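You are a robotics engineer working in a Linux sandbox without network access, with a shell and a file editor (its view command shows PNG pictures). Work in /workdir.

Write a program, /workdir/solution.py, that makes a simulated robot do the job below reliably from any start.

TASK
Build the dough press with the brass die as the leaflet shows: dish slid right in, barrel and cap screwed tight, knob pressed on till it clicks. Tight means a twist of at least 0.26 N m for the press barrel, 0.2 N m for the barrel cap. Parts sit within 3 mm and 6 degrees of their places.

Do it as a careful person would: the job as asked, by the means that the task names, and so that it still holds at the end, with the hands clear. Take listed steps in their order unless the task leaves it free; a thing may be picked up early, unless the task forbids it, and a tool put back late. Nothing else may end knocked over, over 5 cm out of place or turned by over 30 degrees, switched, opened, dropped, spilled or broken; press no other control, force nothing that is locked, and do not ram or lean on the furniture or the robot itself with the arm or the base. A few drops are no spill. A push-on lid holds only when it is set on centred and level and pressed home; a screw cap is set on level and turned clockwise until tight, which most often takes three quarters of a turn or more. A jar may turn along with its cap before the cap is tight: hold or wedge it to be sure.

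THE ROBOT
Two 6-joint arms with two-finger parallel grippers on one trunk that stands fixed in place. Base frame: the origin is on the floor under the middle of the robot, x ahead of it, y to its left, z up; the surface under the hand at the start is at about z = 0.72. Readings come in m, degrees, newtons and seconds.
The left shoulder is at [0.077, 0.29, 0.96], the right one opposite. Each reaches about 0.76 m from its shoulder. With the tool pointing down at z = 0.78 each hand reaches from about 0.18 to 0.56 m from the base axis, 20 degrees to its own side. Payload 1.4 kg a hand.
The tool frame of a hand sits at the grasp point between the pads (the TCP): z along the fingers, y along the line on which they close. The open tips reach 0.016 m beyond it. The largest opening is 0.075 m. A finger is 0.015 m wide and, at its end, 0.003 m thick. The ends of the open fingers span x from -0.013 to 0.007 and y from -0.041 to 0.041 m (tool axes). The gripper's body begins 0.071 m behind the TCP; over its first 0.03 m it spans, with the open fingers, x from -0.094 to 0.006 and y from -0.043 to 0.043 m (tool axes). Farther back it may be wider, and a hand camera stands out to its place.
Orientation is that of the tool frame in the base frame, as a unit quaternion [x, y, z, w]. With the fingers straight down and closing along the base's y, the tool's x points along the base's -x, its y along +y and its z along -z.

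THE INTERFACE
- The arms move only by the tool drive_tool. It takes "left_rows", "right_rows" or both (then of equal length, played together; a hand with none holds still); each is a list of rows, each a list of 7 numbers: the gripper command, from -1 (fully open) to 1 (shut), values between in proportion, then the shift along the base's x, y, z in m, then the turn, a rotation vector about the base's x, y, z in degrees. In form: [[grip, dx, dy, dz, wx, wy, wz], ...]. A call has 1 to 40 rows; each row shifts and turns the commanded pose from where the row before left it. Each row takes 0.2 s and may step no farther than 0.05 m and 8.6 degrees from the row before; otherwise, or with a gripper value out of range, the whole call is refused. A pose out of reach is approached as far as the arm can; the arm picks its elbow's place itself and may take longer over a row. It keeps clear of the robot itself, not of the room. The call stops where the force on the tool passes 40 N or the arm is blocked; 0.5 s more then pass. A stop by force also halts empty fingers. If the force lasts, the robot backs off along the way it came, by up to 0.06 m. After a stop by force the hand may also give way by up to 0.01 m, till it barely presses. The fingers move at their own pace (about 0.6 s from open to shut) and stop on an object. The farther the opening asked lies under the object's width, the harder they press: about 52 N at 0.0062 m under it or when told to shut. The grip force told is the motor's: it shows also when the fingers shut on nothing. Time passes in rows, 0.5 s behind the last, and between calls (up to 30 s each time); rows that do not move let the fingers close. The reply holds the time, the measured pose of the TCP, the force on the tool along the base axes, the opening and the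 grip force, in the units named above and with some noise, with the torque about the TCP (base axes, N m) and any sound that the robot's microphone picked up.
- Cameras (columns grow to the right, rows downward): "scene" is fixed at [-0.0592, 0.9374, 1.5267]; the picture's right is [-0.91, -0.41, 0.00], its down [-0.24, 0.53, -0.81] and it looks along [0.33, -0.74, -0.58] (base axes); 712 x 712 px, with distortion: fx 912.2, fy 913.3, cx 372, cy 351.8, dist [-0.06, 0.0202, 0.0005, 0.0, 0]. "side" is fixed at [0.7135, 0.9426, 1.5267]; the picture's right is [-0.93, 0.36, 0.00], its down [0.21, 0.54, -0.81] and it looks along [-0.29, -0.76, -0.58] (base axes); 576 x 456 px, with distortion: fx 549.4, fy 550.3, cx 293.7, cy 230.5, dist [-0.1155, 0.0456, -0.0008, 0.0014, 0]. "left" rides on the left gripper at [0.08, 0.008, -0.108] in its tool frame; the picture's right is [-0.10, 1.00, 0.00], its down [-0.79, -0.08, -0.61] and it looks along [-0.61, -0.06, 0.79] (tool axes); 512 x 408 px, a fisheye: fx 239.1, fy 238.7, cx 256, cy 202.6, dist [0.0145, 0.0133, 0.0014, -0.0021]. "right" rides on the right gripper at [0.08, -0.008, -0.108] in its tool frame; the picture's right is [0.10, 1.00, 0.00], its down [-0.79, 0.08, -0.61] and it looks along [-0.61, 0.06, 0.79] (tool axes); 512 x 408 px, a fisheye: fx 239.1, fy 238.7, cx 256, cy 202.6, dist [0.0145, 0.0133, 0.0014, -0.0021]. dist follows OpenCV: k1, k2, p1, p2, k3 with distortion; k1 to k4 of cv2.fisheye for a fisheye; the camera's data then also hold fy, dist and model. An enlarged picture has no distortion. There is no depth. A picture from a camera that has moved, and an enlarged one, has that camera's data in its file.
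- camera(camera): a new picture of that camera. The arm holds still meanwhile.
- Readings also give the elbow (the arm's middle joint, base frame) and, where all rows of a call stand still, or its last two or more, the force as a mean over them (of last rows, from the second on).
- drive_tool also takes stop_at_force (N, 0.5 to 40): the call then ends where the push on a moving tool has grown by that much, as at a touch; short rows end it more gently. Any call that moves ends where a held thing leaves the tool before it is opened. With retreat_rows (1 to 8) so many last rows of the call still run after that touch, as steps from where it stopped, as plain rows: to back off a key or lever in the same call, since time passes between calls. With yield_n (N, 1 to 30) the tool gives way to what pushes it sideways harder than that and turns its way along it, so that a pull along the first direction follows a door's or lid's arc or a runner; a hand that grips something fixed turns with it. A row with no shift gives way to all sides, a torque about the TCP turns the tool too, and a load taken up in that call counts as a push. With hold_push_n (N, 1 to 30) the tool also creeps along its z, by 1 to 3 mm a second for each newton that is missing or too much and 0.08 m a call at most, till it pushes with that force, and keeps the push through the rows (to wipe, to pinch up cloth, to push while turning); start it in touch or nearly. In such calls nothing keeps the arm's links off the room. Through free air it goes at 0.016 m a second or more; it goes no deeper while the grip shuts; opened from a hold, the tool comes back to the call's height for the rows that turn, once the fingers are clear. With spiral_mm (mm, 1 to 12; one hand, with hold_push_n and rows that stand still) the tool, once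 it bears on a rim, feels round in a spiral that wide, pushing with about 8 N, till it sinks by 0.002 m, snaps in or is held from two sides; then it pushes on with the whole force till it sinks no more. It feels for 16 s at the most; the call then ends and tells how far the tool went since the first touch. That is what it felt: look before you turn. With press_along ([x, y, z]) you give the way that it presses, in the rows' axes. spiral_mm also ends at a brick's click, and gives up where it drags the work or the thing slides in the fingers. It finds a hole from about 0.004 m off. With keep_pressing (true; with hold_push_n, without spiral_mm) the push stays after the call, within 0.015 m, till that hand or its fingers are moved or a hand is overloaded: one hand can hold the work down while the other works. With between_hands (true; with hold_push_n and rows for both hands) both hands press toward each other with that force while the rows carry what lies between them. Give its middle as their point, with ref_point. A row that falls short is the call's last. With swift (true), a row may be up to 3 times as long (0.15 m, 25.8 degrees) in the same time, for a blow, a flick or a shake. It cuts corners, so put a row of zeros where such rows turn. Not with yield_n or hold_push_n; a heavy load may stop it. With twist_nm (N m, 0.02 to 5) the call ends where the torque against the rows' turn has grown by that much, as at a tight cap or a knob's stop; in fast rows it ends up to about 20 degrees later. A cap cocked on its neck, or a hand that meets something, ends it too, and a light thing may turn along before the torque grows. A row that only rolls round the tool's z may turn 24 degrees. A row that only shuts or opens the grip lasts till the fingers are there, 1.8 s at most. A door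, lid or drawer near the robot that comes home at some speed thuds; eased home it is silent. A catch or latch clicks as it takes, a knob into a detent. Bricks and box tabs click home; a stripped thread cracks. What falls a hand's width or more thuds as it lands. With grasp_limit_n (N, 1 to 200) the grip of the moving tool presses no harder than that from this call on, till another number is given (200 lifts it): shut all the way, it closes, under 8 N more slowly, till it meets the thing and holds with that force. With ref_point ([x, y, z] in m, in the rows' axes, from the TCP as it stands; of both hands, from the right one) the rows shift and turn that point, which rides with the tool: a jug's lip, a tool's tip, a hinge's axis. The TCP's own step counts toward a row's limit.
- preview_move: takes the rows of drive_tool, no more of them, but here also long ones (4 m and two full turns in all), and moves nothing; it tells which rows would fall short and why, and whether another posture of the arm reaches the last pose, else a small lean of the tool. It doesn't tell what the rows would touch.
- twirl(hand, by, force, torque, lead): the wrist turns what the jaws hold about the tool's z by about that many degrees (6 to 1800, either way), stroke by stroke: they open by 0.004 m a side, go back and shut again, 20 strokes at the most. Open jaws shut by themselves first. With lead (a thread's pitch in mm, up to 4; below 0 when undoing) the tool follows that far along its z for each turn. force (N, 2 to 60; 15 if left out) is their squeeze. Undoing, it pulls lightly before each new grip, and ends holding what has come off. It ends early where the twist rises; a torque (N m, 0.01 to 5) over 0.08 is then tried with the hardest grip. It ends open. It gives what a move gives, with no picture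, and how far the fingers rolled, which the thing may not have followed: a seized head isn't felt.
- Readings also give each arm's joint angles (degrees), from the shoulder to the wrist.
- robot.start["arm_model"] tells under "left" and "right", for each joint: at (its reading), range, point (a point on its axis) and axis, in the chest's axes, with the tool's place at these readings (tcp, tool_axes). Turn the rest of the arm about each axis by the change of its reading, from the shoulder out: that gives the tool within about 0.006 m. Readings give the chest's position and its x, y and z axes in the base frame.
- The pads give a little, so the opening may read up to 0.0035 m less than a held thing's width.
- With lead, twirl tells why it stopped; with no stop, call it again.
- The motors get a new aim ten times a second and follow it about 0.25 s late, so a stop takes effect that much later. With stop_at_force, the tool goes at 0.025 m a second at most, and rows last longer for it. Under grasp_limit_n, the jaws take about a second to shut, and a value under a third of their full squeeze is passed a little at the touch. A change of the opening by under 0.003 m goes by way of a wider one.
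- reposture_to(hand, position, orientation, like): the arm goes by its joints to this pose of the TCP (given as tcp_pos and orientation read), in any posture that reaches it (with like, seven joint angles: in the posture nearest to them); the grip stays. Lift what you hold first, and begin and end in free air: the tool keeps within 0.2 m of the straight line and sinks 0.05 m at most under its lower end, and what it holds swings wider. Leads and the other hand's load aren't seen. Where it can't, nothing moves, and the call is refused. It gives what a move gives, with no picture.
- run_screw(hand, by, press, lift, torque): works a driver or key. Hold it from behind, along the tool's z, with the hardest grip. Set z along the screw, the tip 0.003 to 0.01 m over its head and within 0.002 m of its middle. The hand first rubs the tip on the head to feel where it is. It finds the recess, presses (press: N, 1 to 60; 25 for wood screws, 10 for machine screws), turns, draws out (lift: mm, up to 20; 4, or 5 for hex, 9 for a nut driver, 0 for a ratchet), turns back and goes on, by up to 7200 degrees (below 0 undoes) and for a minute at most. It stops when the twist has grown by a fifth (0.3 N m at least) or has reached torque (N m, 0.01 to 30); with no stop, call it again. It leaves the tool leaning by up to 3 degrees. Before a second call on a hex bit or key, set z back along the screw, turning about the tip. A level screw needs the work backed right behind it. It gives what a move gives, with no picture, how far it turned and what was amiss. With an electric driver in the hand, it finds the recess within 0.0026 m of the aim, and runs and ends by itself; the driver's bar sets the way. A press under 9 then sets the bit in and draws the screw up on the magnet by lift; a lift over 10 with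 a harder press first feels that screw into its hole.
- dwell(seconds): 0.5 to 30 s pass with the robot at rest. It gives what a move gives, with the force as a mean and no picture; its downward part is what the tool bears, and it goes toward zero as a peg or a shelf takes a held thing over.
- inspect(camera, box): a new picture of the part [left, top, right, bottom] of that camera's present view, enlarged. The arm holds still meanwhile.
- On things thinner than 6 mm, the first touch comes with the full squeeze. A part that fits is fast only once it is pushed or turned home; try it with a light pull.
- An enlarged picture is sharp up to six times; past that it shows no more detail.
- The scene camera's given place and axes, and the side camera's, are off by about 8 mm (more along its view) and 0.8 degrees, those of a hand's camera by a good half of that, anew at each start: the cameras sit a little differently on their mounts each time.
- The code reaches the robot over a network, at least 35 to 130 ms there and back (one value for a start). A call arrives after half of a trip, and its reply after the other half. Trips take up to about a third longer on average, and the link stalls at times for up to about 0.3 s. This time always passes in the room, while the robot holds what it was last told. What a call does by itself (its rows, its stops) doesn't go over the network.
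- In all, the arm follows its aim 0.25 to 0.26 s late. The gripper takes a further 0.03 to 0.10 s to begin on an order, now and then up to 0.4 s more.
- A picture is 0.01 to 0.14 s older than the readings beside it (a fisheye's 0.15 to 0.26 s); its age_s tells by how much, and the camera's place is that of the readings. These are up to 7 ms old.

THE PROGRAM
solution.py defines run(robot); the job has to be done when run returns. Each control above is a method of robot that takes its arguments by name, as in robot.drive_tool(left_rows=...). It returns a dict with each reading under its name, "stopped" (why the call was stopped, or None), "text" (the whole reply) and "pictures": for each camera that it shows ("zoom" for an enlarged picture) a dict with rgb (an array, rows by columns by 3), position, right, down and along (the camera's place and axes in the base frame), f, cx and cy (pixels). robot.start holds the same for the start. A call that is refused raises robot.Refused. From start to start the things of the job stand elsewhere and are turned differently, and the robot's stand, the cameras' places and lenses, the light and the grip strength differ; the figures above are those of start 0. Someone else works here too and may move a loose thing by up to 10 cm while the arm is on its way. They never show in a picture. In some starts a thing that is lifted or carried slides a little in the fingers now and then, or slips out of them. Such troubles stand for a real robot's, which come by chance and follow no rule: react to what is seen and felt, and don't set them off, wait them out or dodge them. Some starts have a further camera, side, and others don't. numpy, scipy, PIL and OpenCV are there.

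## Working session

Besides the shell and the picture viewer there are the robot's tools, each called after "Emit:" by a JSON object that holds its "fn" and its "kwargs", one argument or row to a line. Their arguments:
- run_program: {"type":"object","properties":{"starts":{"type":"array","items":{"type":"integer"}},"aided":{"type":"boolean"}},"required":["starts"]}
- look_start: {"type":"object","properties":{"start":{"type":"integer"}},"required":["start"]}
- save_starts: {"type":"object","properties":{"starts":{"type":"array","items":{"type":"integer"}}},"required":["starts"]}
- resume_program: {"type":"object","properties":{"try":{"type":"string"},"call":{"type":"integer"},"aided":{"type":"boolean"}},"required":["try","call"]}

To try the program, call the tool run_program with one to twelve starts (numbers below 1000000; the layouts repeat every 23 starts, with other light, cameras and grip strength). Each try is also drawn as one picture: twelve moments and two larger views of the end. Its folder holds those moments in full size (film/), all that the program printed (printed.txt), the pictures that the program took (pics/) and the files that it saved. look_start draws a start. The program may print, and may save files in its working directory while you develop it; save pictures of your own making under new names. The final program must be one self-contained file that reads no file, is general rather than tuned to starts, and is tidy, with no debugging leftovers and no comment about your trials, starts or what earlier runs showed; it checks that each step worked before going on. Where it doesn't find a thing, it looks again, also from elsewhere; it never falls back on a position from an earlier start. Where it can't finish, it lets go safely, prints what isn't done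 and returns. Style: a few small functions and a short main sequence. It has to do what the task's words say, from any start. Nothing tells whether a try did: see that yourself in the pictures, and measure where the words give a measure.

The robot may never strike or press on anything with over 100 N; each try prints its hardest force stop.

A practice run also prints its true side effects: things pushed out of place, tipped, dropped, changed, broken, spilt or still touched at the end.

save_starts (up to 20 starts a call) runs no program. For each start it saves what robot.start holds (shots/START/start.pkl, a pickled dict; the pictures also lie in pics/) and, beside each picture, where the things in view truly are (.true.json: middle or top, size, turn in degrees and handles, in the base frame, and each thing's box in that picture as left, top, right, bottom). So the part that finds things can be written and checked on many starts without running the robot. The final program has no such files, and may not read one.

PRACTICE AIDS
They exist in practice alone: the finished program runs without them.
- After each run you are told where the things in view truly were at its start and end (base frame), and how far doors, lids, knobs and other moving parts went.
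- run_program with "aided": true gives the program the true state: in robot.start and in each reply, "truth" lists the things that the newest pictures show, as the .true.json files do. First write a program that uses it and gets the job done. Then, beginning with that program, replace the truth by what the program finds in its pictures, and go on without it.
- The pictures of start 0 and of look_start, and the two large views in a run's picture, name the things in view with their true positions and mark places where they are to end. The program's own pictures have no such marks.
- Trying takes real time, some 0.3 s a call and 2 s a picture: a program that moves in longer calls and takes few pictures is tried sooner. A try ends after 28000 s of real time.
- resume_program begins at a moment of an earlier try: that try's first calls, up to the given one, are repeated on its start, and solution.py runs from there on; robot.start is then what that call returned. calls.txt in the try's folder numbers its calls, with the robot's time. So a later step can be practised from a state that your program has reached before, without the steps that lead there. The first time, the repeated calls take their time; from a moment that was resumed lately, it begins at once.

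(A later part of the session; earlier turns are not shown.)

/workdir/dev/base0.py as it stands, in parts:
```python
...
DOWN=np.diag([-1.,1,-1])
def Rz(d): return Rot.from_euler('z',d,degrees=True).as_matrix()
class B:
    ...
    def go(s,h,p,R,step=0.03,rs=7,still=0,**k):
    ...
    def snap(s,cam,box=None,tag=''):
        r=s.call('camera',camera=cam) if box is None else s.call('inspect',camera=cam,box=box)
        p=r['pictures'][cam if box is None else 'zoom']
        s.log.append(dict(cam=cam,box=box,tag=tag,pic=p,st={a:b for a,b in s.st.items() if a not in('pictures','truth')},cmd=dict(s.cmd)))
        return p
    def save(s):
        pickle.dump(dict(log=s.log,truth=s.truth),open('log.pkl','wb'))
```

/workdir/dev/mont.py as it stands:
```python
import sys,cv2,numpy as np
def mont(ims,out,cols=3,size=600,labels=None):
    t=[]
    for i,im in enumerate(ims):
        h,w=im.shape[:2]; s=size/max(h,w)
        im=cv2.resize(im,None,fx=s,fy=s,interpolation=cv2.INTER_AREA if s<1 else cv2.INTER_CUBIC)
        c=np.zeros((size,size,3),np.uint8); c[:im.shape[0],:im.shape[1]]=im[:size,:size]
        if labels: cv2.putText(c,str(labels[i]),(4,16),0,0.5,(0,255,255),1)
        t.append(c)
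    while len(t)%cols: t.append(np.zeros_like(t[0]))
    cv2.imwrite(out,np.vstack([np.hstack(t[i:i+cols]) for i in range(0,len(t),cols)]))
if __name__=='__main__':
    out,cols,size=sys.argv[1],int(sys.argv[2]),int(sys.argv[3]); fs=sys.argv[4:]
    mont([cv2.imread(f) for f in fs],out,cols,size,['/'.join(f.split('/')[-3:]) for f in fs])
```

View /workdir/v/a.png

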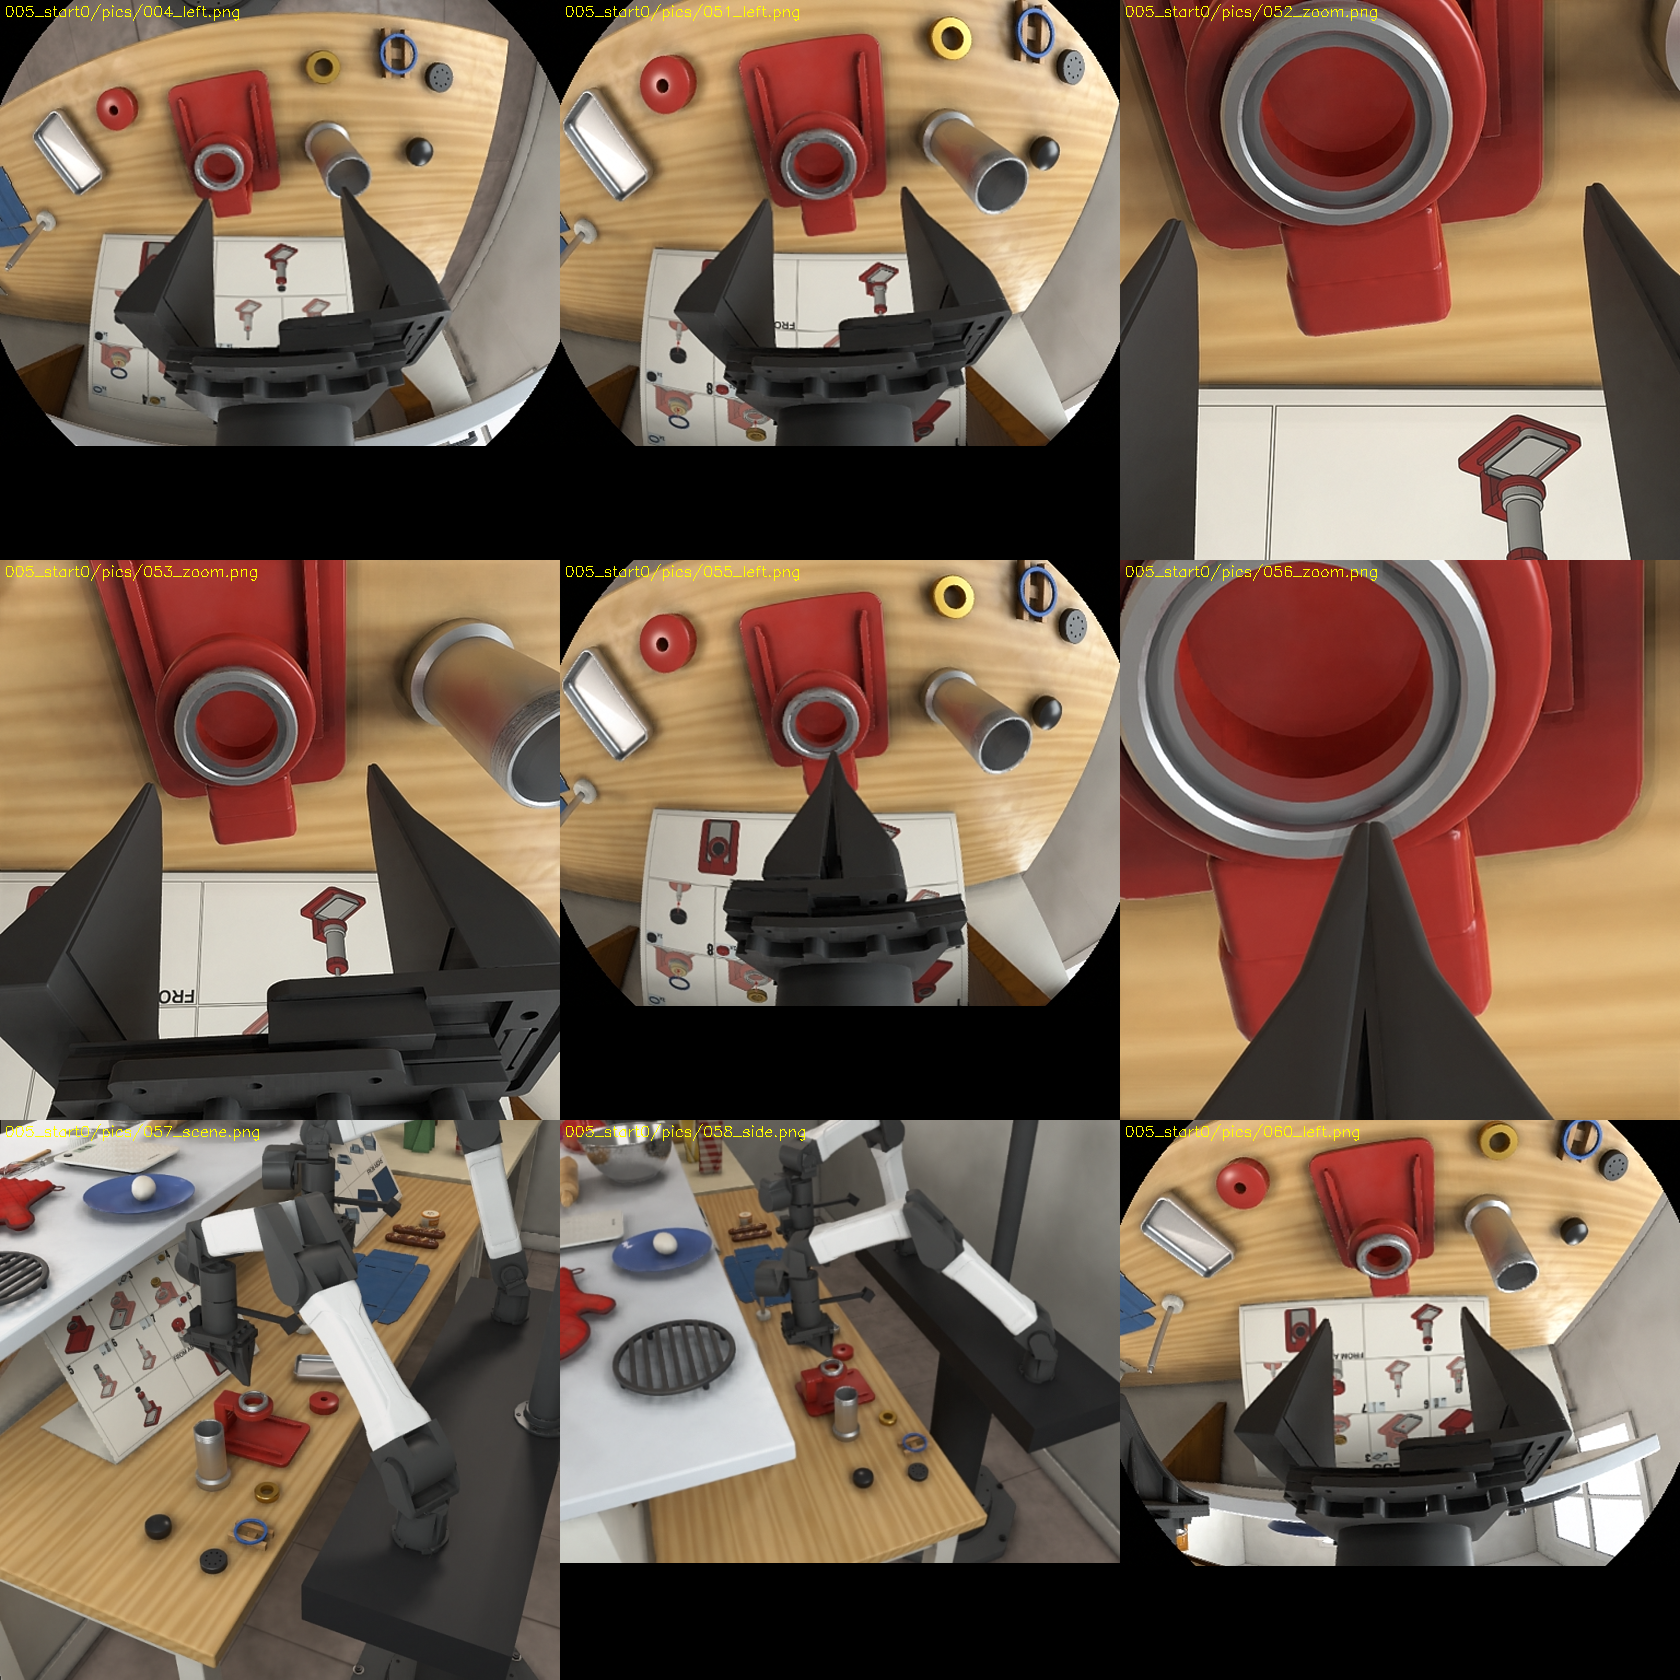

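```bash
cd /workdir; cat >> dev/base0.py <<'E'
def project(cam,P):
    P=np.atleast_2d(P); q=(P-np.array(cam['position']))@np.array([cam['right'],cam['down'],cam['along']]).T
    f=cam['f']; fy=cam.get('fy',f); m=cam.get('model')
    if m=='fisheye':
        r=np.hypot(q[:,0],q[:,1])+1e-12; th=np.arctan2(r,q[:,2]); k=cam['dist']
        d=th*(1+k[0]*th**2+k[1]*th**4+k[2]*th**6+k[3]*th**8)/r
        x,y=q[:,0]*d,q[:,1]*d
    else:
        x,y=q[:,0]/q[:,2],q[:,1]/q[:,2]
        if m=='radial':
            k1,k2,p1,p2,k3=cam['dist']; r2=x*x+y*y; g=1+k1*r2+k2*r2**2+k3*r2**3
            x,y=x*g+2*p1*x*y+p2*(r2+2*x*x),y*g+p1*(r2+2*y*y)+2*p2*x*y
    return np.c_[f*x+cam['cx'],fy*y+cam['cy']]
def corners(t,m=0.0):
    c=np.array(t['centre']); s=np.array(t['size'])/2+m
    return np.array([c+Rz(t['yaw'])@(s*[a,b,d]) for a in(-1,1) for b in(-1,1) for d in(-1,1)])
def boxof(cam,P):
    u=project(cam,P); lo,hi=u.min(0),u.max(0); h,w=cam['rgb'].shape[:2]
    return [int(max(0,lo[0])),int(max(0,lo[1])),int(min(w,hi[0])),int(min(h,hi[1]))]
def Ry(d): return Rot.from_euler('y',d,degrees=True).as_matrix()
def Rx(d): return Rot.from_euler('x',d,degrees=True).as_matrix()
E
cat dev/base0.py > solution.py; cat >> solution.py <<'E'
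def run(robot):
    b=B(robot); T=b.truth
    c=np.array(T['press stand']['centre'])
    b.go('right',[0.25,-0.42,0.98],DOWN)
    def look(h,p,R,names,m=0.012):
        b.go(h,p,R,step=0.04,rs=8,still=1)
        f=b.snap(h,tag='full')
        for n in names:
            try: b.snap(h,boxof(f,corners(T[n],m)),tag=n)
            except robot.Refused as e: print(e)
    S=['press stand']
    look('left',c+[-0.01,0,0.12],DOWN,S+['press barrel','barrel cap'])
    look('left',c+[-0.06,0,0.12],Ry(-30)@DOWN,S+['press barrel'])
    look('left',c+[-0.10,0,0.08],Ry(-45)@DOWN,S+['press barrel','barrel cap','palm knob'])
    look('left',c+[0,0.0,0.12],Rz(-60)@DOWN,S+['press barrel'])
    look('left',c+[0,0.0,0.12],Rz(-110)@DOWN,S)
    look('left',c+[0,0.0,0.12],Rz(50)@DOWN,S+['barrel cap'])
    look('left',c+[-0.04,0.2,0.12],DOWN,['press barrel','stick die','press gasket','palm knob','noodle die'])
    look('left',c+[-0.14,0.22,0.05],Ry(-30)@DOWN,['press barrel','stick die','press gasket','palm knob','noodle die'])
    b.go('left',[0.25,0.42,0.98],DOWN)
    look('right',c+[0,-0.0,0.12],DOWN,S)
    look('right',c+[0,-0.04,0.12],Rz(70)@Ry(-25)@DOWN,S+['press barrel'])
    look('right',c+[-0.02,-0.22,0.08],DOWN,['catch dish','barrel cap','press plunger'])
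    look('right',c+[-0.1,-0.27,0.06],Ry(-40)@DOWN,['catch dish','barrel cap','press plunger'])
    look('right',c+[0.04,-0.37,0.14],DOWN,['press plunger'])
    look('right',c+[0.0,-0.1,0.16],Ry(-45)@DOWN,['leaflet'])
    b.go('right',[0.25,-0.42,0.98],DOWN)
    for cam in('scene','side'):
        f=b.snap(cam,tag='full')
        for n in ['press stand','press barrel','press plunger','barrel cap','catch dish','palm knob','press gasket']:
            b.snap(cam,boxof(f,corners(T[n],0.01)),tag=n)
    b.save()
E
```

```text
(no output)
```

Emit:
{"fn": "run_program", "kwargs": {
  "starts": [0],
  "aided": true
}}

```text
start 0: the program ran to its end; ended at 46 s after 82 calls; force stops 0; side effects: none; picture: runs/006_start0/film.png
truly, at the start (base frame, m): press stand middle [0.41, 0.062, 0.762], turned -89.0 degrees; catch dish middle [0.378, -0.179, 0.729], turned -71.0 degrees; stick die middle [0.332, 0.186, 0.726], turned -84.0 degrees; press gasket middle [0.314, 0.278, 0.734], turned -88.0 degrees; press plunger middle [0.485, -0.315, 0.787], turned 14.0 degrees; press barrel middle [0.429, 0.187, 0.774], turned 23.0 degrees; barrel cap middle [0.339, -0.072, 0.728], turned 1.0 degrees; palm knob middle [0.447, 0.324, 0.732], turned 130.0 degrees; gasket rest middle [0.314, 0.278, 0.726], turned -88.0 degrees; blue tray left inner wall middle [0.42, -0.388, 0.721], turned to 0.0 degrees (shut 90.0, open 0.0); noodle die middle [0.34, 0.345, 0.726], turned -90.0 degrees; blue tray left wall top middle [0.42, -0.415, 0.721], turned to 0.0 degrees (shut 90.0, open 0.0); blue tray left front ear middle [0.331, -0.441, 0.721], turned to 0.0 degrees (shut 90.0, open 0.0); blue tray left outer wall middle [0.42, -0.443, 0.721], turned to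 0.0 degrees (shut 90.0, open 0.0); leaflet middle [0.659, 0.001, 0.853], turned -99.0 degrees; egg middle [0.707, -0.103, 1.076], turned 17.0 degrees
truly, at the end (base frame, m): press stand middle [0.41, 0.062, 0.762], turned -89.0 degrees; catch dish middle [0.378, -0.179, 0.729], turned -71.0 degrees; stick die middle [0.332, 0.186, 0.726], turned -84.0 degrees; press gasket middle [0.314, 0.278, 0.734], turned -88.0 degrees; press plunger middle [0.485, -0.315, 0.787], turned 14.0 degrees; press barrel middle [0.429, 0.187, 0.774], turned 23.0 degrees; barrel cap middle [0.339, -0.072, 0.728], turned 1.0 degrees; palm knob middle [0.447, 0.324, 0.732], turned 130.0 degrees; blue tray left front ear middle [0.331, -0.441, 0.721], turned to 0.0 degrees (shut 90.0, open 0.0); noodle die middle [0.34, 0.345, 0.726], turned -90.0 degrees; gasket rest middle [0.314, 0.278, 0.726], turned -88.0 degrees; blue tray front wall middle [0.329, -0.57, 0.721], turned to 0.0 degrees (shut 90.0, open 0.0); blue tray left outer wall middle [0.42, -0.443, 0.721], turned to 0.0 degrees (shut 90.0, open 0.0); blue tray left wall top middle [0.42, -0.415, 0.721], turned to 0.0 degrees (shut 90.0, open 0.0); blue tray left inner wall middle [0.42, -0.388, 0.721], turned to 0.0 degrees (shut 90.0, open 0.0); blue tray middle [0.42, -0.57, 0.721], turned -90.0 degrees
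truly, parts that move: blue tray left inner wall turns from 90 (shut) to 0 (open) degrees: 0 at the start, 0 to 0 on the way, 0 at the end; blue tray left wall top turns from 90 (shut) to 0 (open) degrees: 0 at the start, 0 to 0 on the way, 0 at the end; blue tray left front ear turns from 90 (shut) to 0 (open) degrees: 0 at the start, 0 to 0 on the way, 0 at the end; blue tray left outer wall turns from 90 (shut) to 0 (open) degrees: 0 at the start, 0 to 0 on the way, 0 at the end; blue tray front wall turns from 90 (shut) to 0 (open) degrees: 0 at the start, 0 to 0 on the way, 0 at the end; blue tray left back ear turns from 90 (shut) to 0 (open) degrees: 0 at the start, 0 to 0 on the way, 0 at the end
right cmd [ 0.25 -0.42  0.98] err mm [ 0.6 -1.2 -1.7] rot [-0.46  0.34 -0.11] F [1.3, 0.7, -0.5] [0.0, -0.01, -0.06] None t 2.4 real 1.9 []
left cmd [0.4   0.062 0.882] err mm [0.2 0.6 0.3] rot [ 0.   -0.34 -0.11] F [-2.3, 2.9, 0.0] [-0.02, -0.01, 0.02] None t 4.1 real 1.3 []
left cmd [0.35  0.062 0.882] err mm [ 0.9  1.1 -1. ] rot [ 0.06  0.45 -0.22] F [1.8, -0.8, -0.3] [0.0, 0.0, -0.04] None t 6.0 real 1.3 []
left cmd [0.31  0.062 0.842] err mm [2.  0.3 1.2] rot [0.36 1.21 0.03] F [-0.7, 0.7, -0.1] [-0.01, 0.09, -0.02] None t 7.4 real 1.4 []
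left cmd [0.41  0.062 0.882] err mm [0.5 0.1 2.1] rot [0.41 0.03 0.1 ] F [-1.4, 0.6, -0.7] [0.01, -0.03, -0.05] None t 10.5 real 2.4 []
left cmd [0.41  0.062 0.882] err mm [ 1.7  1.  -0.5] rot [0.76 0.11 0.37] F [2.9, -1.1, -0.2] [0.04, 0.02, 0.03] None t 12.9 real 2.5 []
left cmd [0.41  0.062 0.882] err mm [ 0.3 -0.4 -1.1] rot [-0.34  0.73 -0.61] F [0.5, -0.6, -0.3] [0.0, -0.01, -0.04] None t 18.0 real 4.7 []
left cmd [0.37  0.262 0.882] err mm [ 1.6 -0.6  0.5] rot [0.11 1.15 0.  ] F [0.2, -0.3, 0.2] [0.02, 0.0, 0.06] None t 20.4 real 2.5 []
left cmd [0.27  0.282 0.812] err mm [ 2.3 -0.1  1.3] rot [-0.22  0.93 -0.06] F [2.7, 0.1, 0.3] [0.01, 0.04, -0.04] None t 22.5 real 2.0 []
left cmd [0.25 0.42 0.98] err mm [-1.  -1.   0.7] rot [-0.23  0.69  0.34] F [-1.0, -0.1, -1.5] [-0.01, -0.06, 0.06] None t 25.2 real 2.3 []
right cmd [0.41  0.062 0.882] err mm [-11.1 -33.1   4.7] rot [ 0.34  0.11 -0.11] F [6.0, 5.1, 0.0] [0.01, 0.08, -0.01] None t 28.6 real 4.2 []
right cmd [0.41  0.022 0.882] err mm [-11.8 -32.    4.5] rot [ 0.11  0.29 -0.21] F [1.4, 1.7, -0.2] [-0.01, -0.02, -0.01] None t 31.6 real 2.7 []
right cmd [ 0.39  -0.158  0.842] err mm [ -9.  -30.7  10. ] rot [ 0.46 -0.92  0.23] F [2.2, 1.6, 0.2] [-0.01, 0.04, -0.01] None t 34.6 real 2.9 []
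right cmd [ 0.31  -0.208  0.822] err mm [ -6.1 -30.1   8.6] rot [ 0.29  2.44 -0.14] F [1.2, 0.3, 1.2] [-0.01, 0.08, 0.0] None t 36.5 real 1.8 []
right cmd [ 0.45  -0.308  0.902] err mm [ -9.  -29.1   9.3] rot [ 0.23  1.95 -0.34] F [-2.4, -0.7, 0.1] [0.01, 0.02, 0.0] None t 38.6 real 2.2 []
right cmd [ 0.41  -0.038  0.922] err mm [ -5.2 -29.2  10.2] rot [0.47 1.93 0.07] F [-0.1, 0.2, -0.2] [0.01, -0.07, -0.05] None t 40.9 real 2.6 []
right cmd [ 0.25 -0.42  0.98] err mm [ -6.8 -30.1   8.9] rot [ 0.11  1.95 -0.23] F [-1.4, 2.2, -1.4] [-0.03, -0.02, -0.06] None t 44.4 real 3.4 []
```

```bash
cd /workdir; cat > dev/showlog.py <<'E'
import sys,pickle,cv2
sys.path.insert(0,'/workdir/dev')
from mont import mont
L=pickle.load(open(sys.argv[1]+'/log.pkl','rb'))['log']
out,cols,size=sys.argv[2],int(sys.argv[3]),int(sys.argv[4])
sel=sys.argv[5:]
idx=[i for i,l in enumerate(L) if l['tag'] in sel or str(i) in sel]
mont([L[i]['pic']['rgb'][...,::-1] for i in idx],out,cols,size,[f"{i} {L[i]['cam']} {L[i]['tag']}" for i in idx])
E
cat runs/006_start0/calls.txt | sed -n 38,48p | cut -c1-250; python3 dev/showlog.py runs/006_start0 v/a.png 4 480 'press stand'; python3 dev/showlog.py runs/006_start0 v/b.png 5 380 'press barrel' 'press plunger' 'barrel cap' 
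```

```text
38 22.8 s inspect
39 22.8 s inspect
40 22.9 s inspect
41 23.0 s inspect
42 25.2 s drive_tool
43 28.6 s drive_tool
44 28.7 s camera
45 28.8 s inspect
46 31.6 s drive_tool
47 31.6 s camera
48 31.7 s inspect
```

View /workdir/v/a.png

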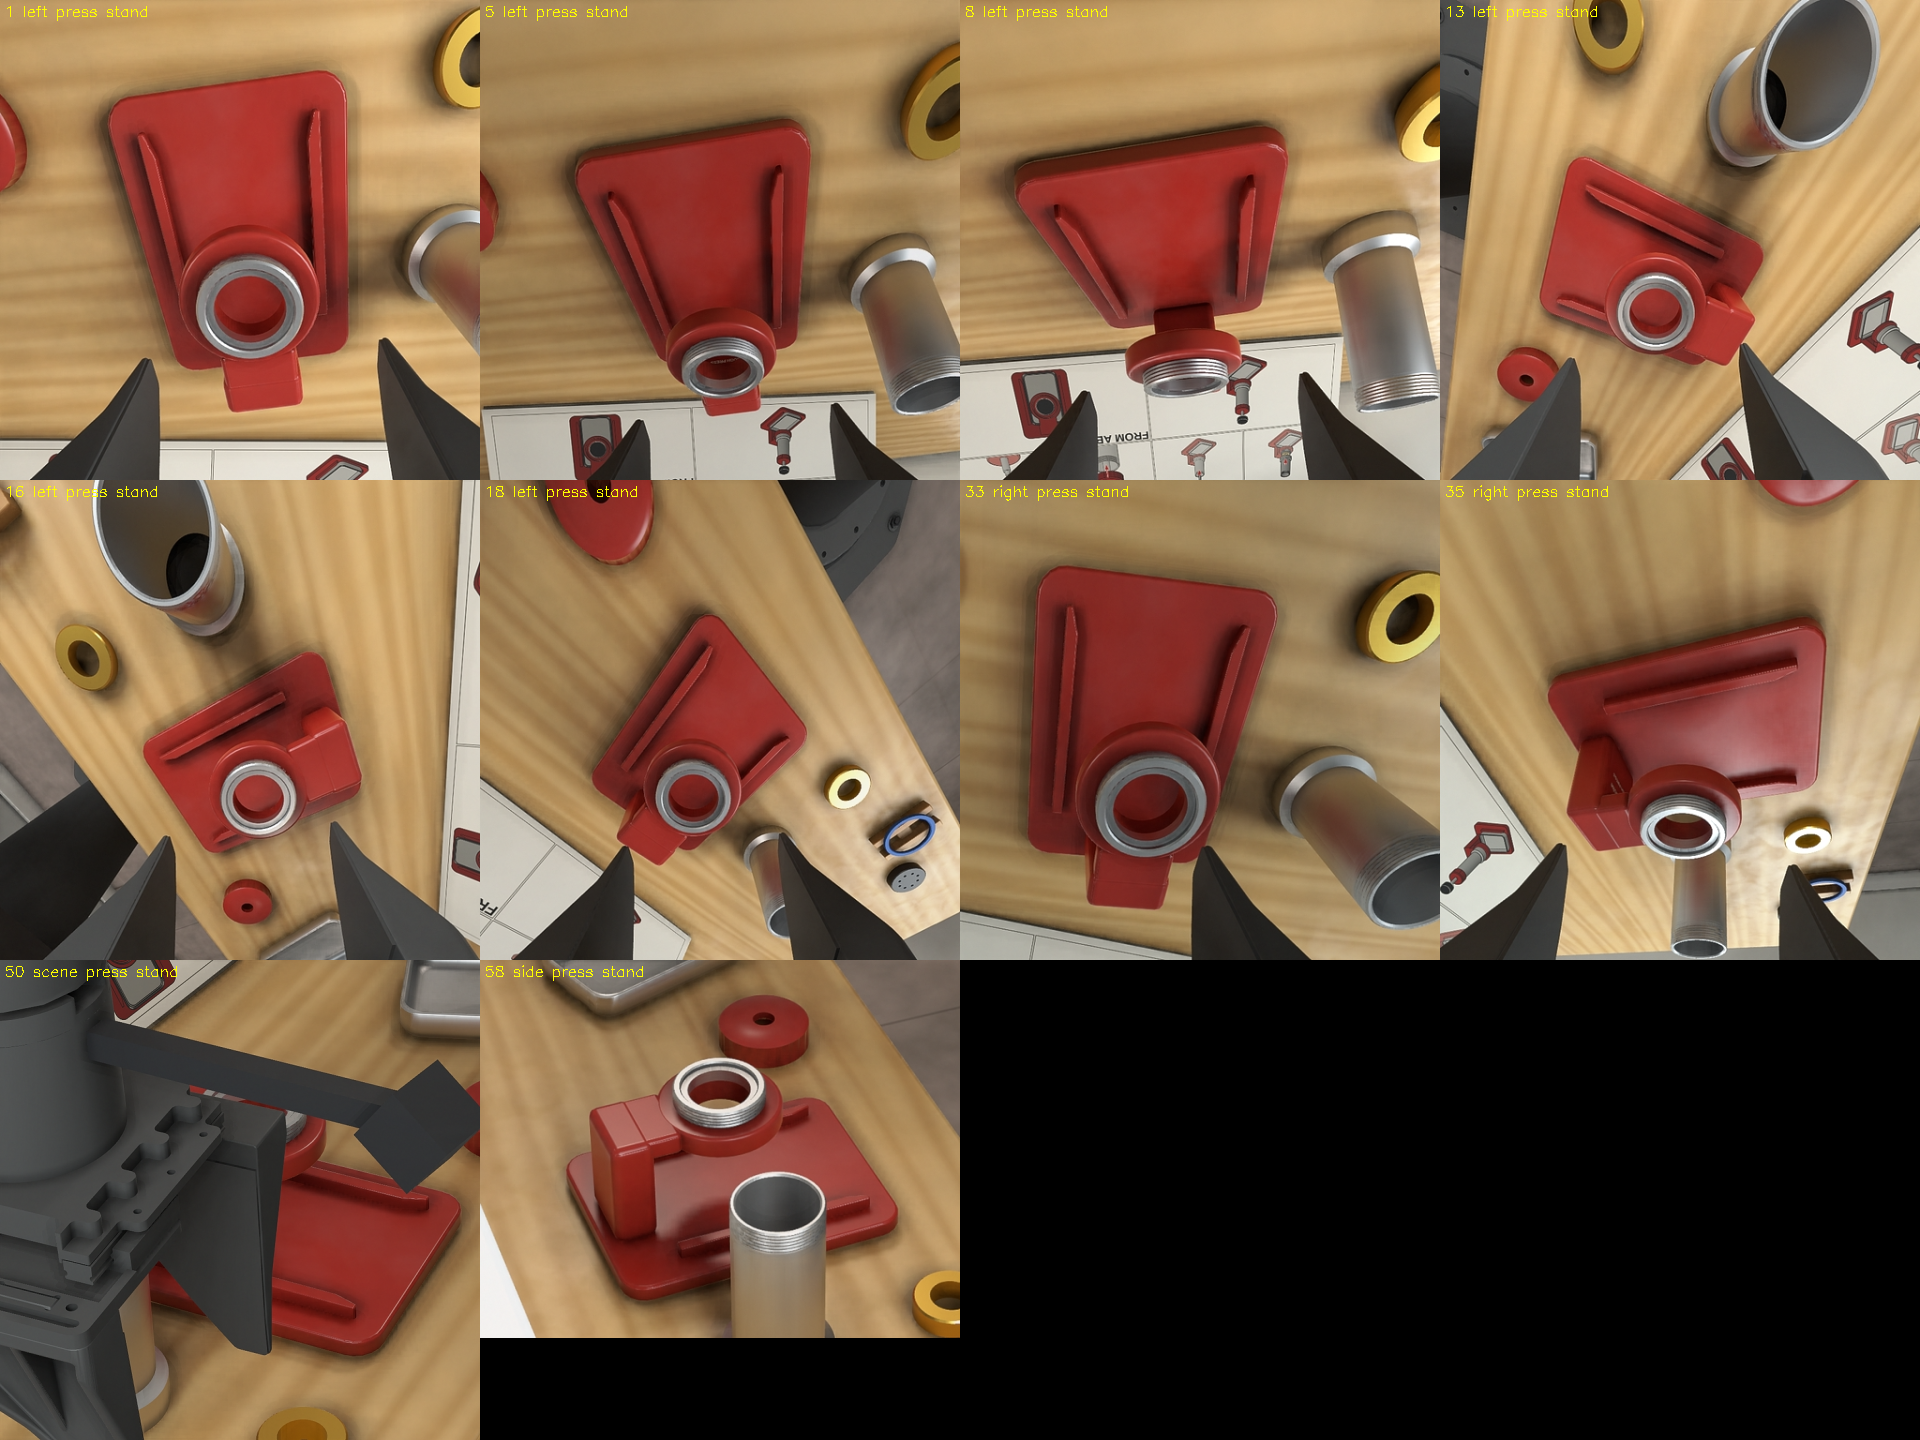

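View /workdir/v/b.png

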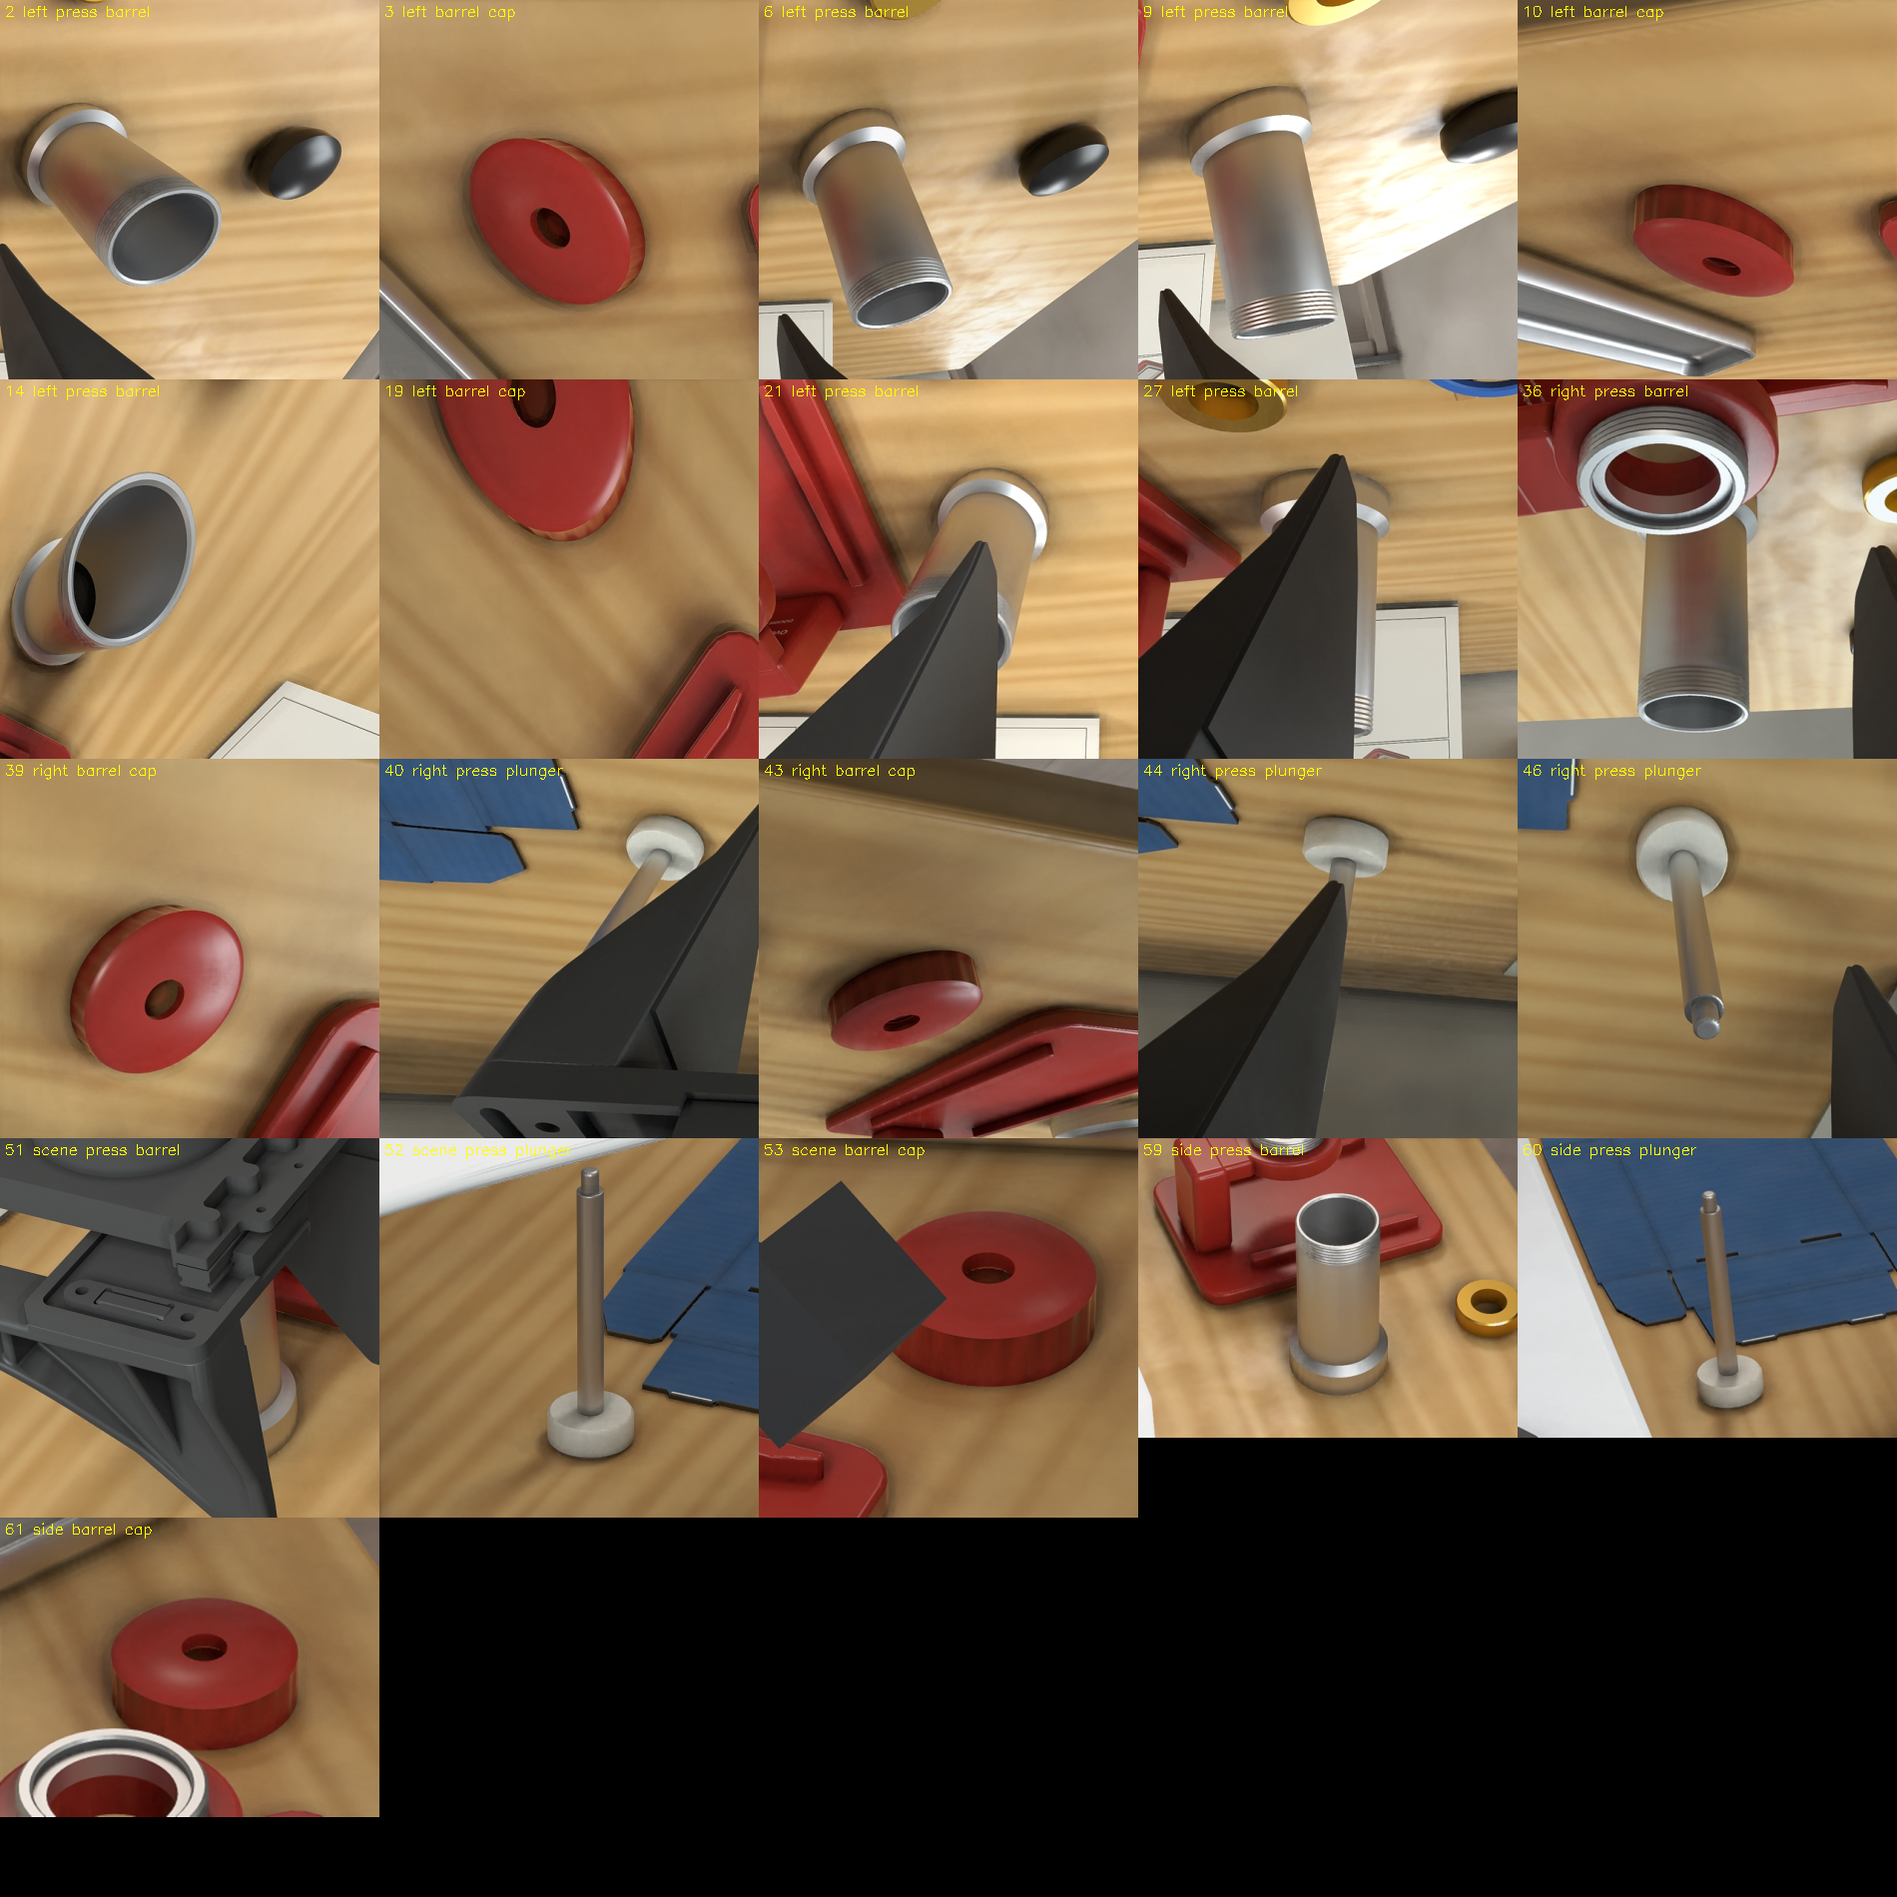

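```bash
cd /workdir; cat > dev/meas.py <<'E'
import sys,json,cv2,numpy as np
sys.path.insert(0,'/workdir/dev')
from base0 import *
from scipy.optimize import least_squares
cam=json.load(open('runs/004_start4/pics/005_zoom.json'))
def ray(u,v):
    d=(u-cam['cx'])/cam['f']*np.array(cam['right'])+(v-cam['cy'])/cam['f']*np.array(cam['down'])+np.array(cam['along']); return d
def at(u,v,z):
    d=ray(u,v); p=np.array(cam['position']); return p+d*(z-p[2])/d[2]
for n,u,v,z in [('neck L',290,215,.805),('neck R',465,210,.805),('neck far',378,152,.805),('neck near',378,270,.805),('head L',258,245,.795),('head R',492,240,.795),
  ('plate near side a',210,590,.73),('plate near side b',650,478,.73),('front a',52,355,.73),('front b',160,575,.73),('far side',100,312,.73),('back',665,450,.73),
  ('col',555,147,.795),('col',615,230,.795),('col',550,245,.795),('col',495,253,.795),('rail',197,530,.738),('rail',552,440,.738),('rail',99,336,.738),('col foot',538,395,.73),('col foot',605,380,.73)]:
    print(n,np.round((at(u,v,z)-[0.56,-0.03,.72])*1e3,1))
E
python3 dev/meas.py; python3 dev/showlog.py runs/006_start0 v/a.png 4 480 'catch dish' 'palm knob' 'press gasket' 'stick die' 'leaflet'
```

```text
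neck L [-22.4  12.5  85. ]
neck R [25.7 -1.9 85. ]
neck far [11.2 29.9 85. ]
neck near [ -6.9 -17.6  85. ]
head L [-31.5  13.8  75. ]
head R [32.7 -6.2 75. ]
plate near side a [-69.  -52.1  10. ]
plate near side b [ 67.2 -51.6  10. ]
front a [-81.5  55.3  10. ]
front b [-80.5 -41.8  10. ]
far side [-61.9  68.6  10. ]
back [ 76.  -42.4  10. ]
col [65.5 25.6 75. ]
col [ 67.8 -13.8  75. ]
col [ 47.7 -13.7  75. ]
col [ 31.5 -11.7  75. ]
rail [-67.2 -35.7  18. ]
rail [ 42.8 -35.   18. ]
rail [-68.2  50.5  18. ]
col foot [49.6 -8.6 10. ]
col foot [71.  -9.1 10. ]
```

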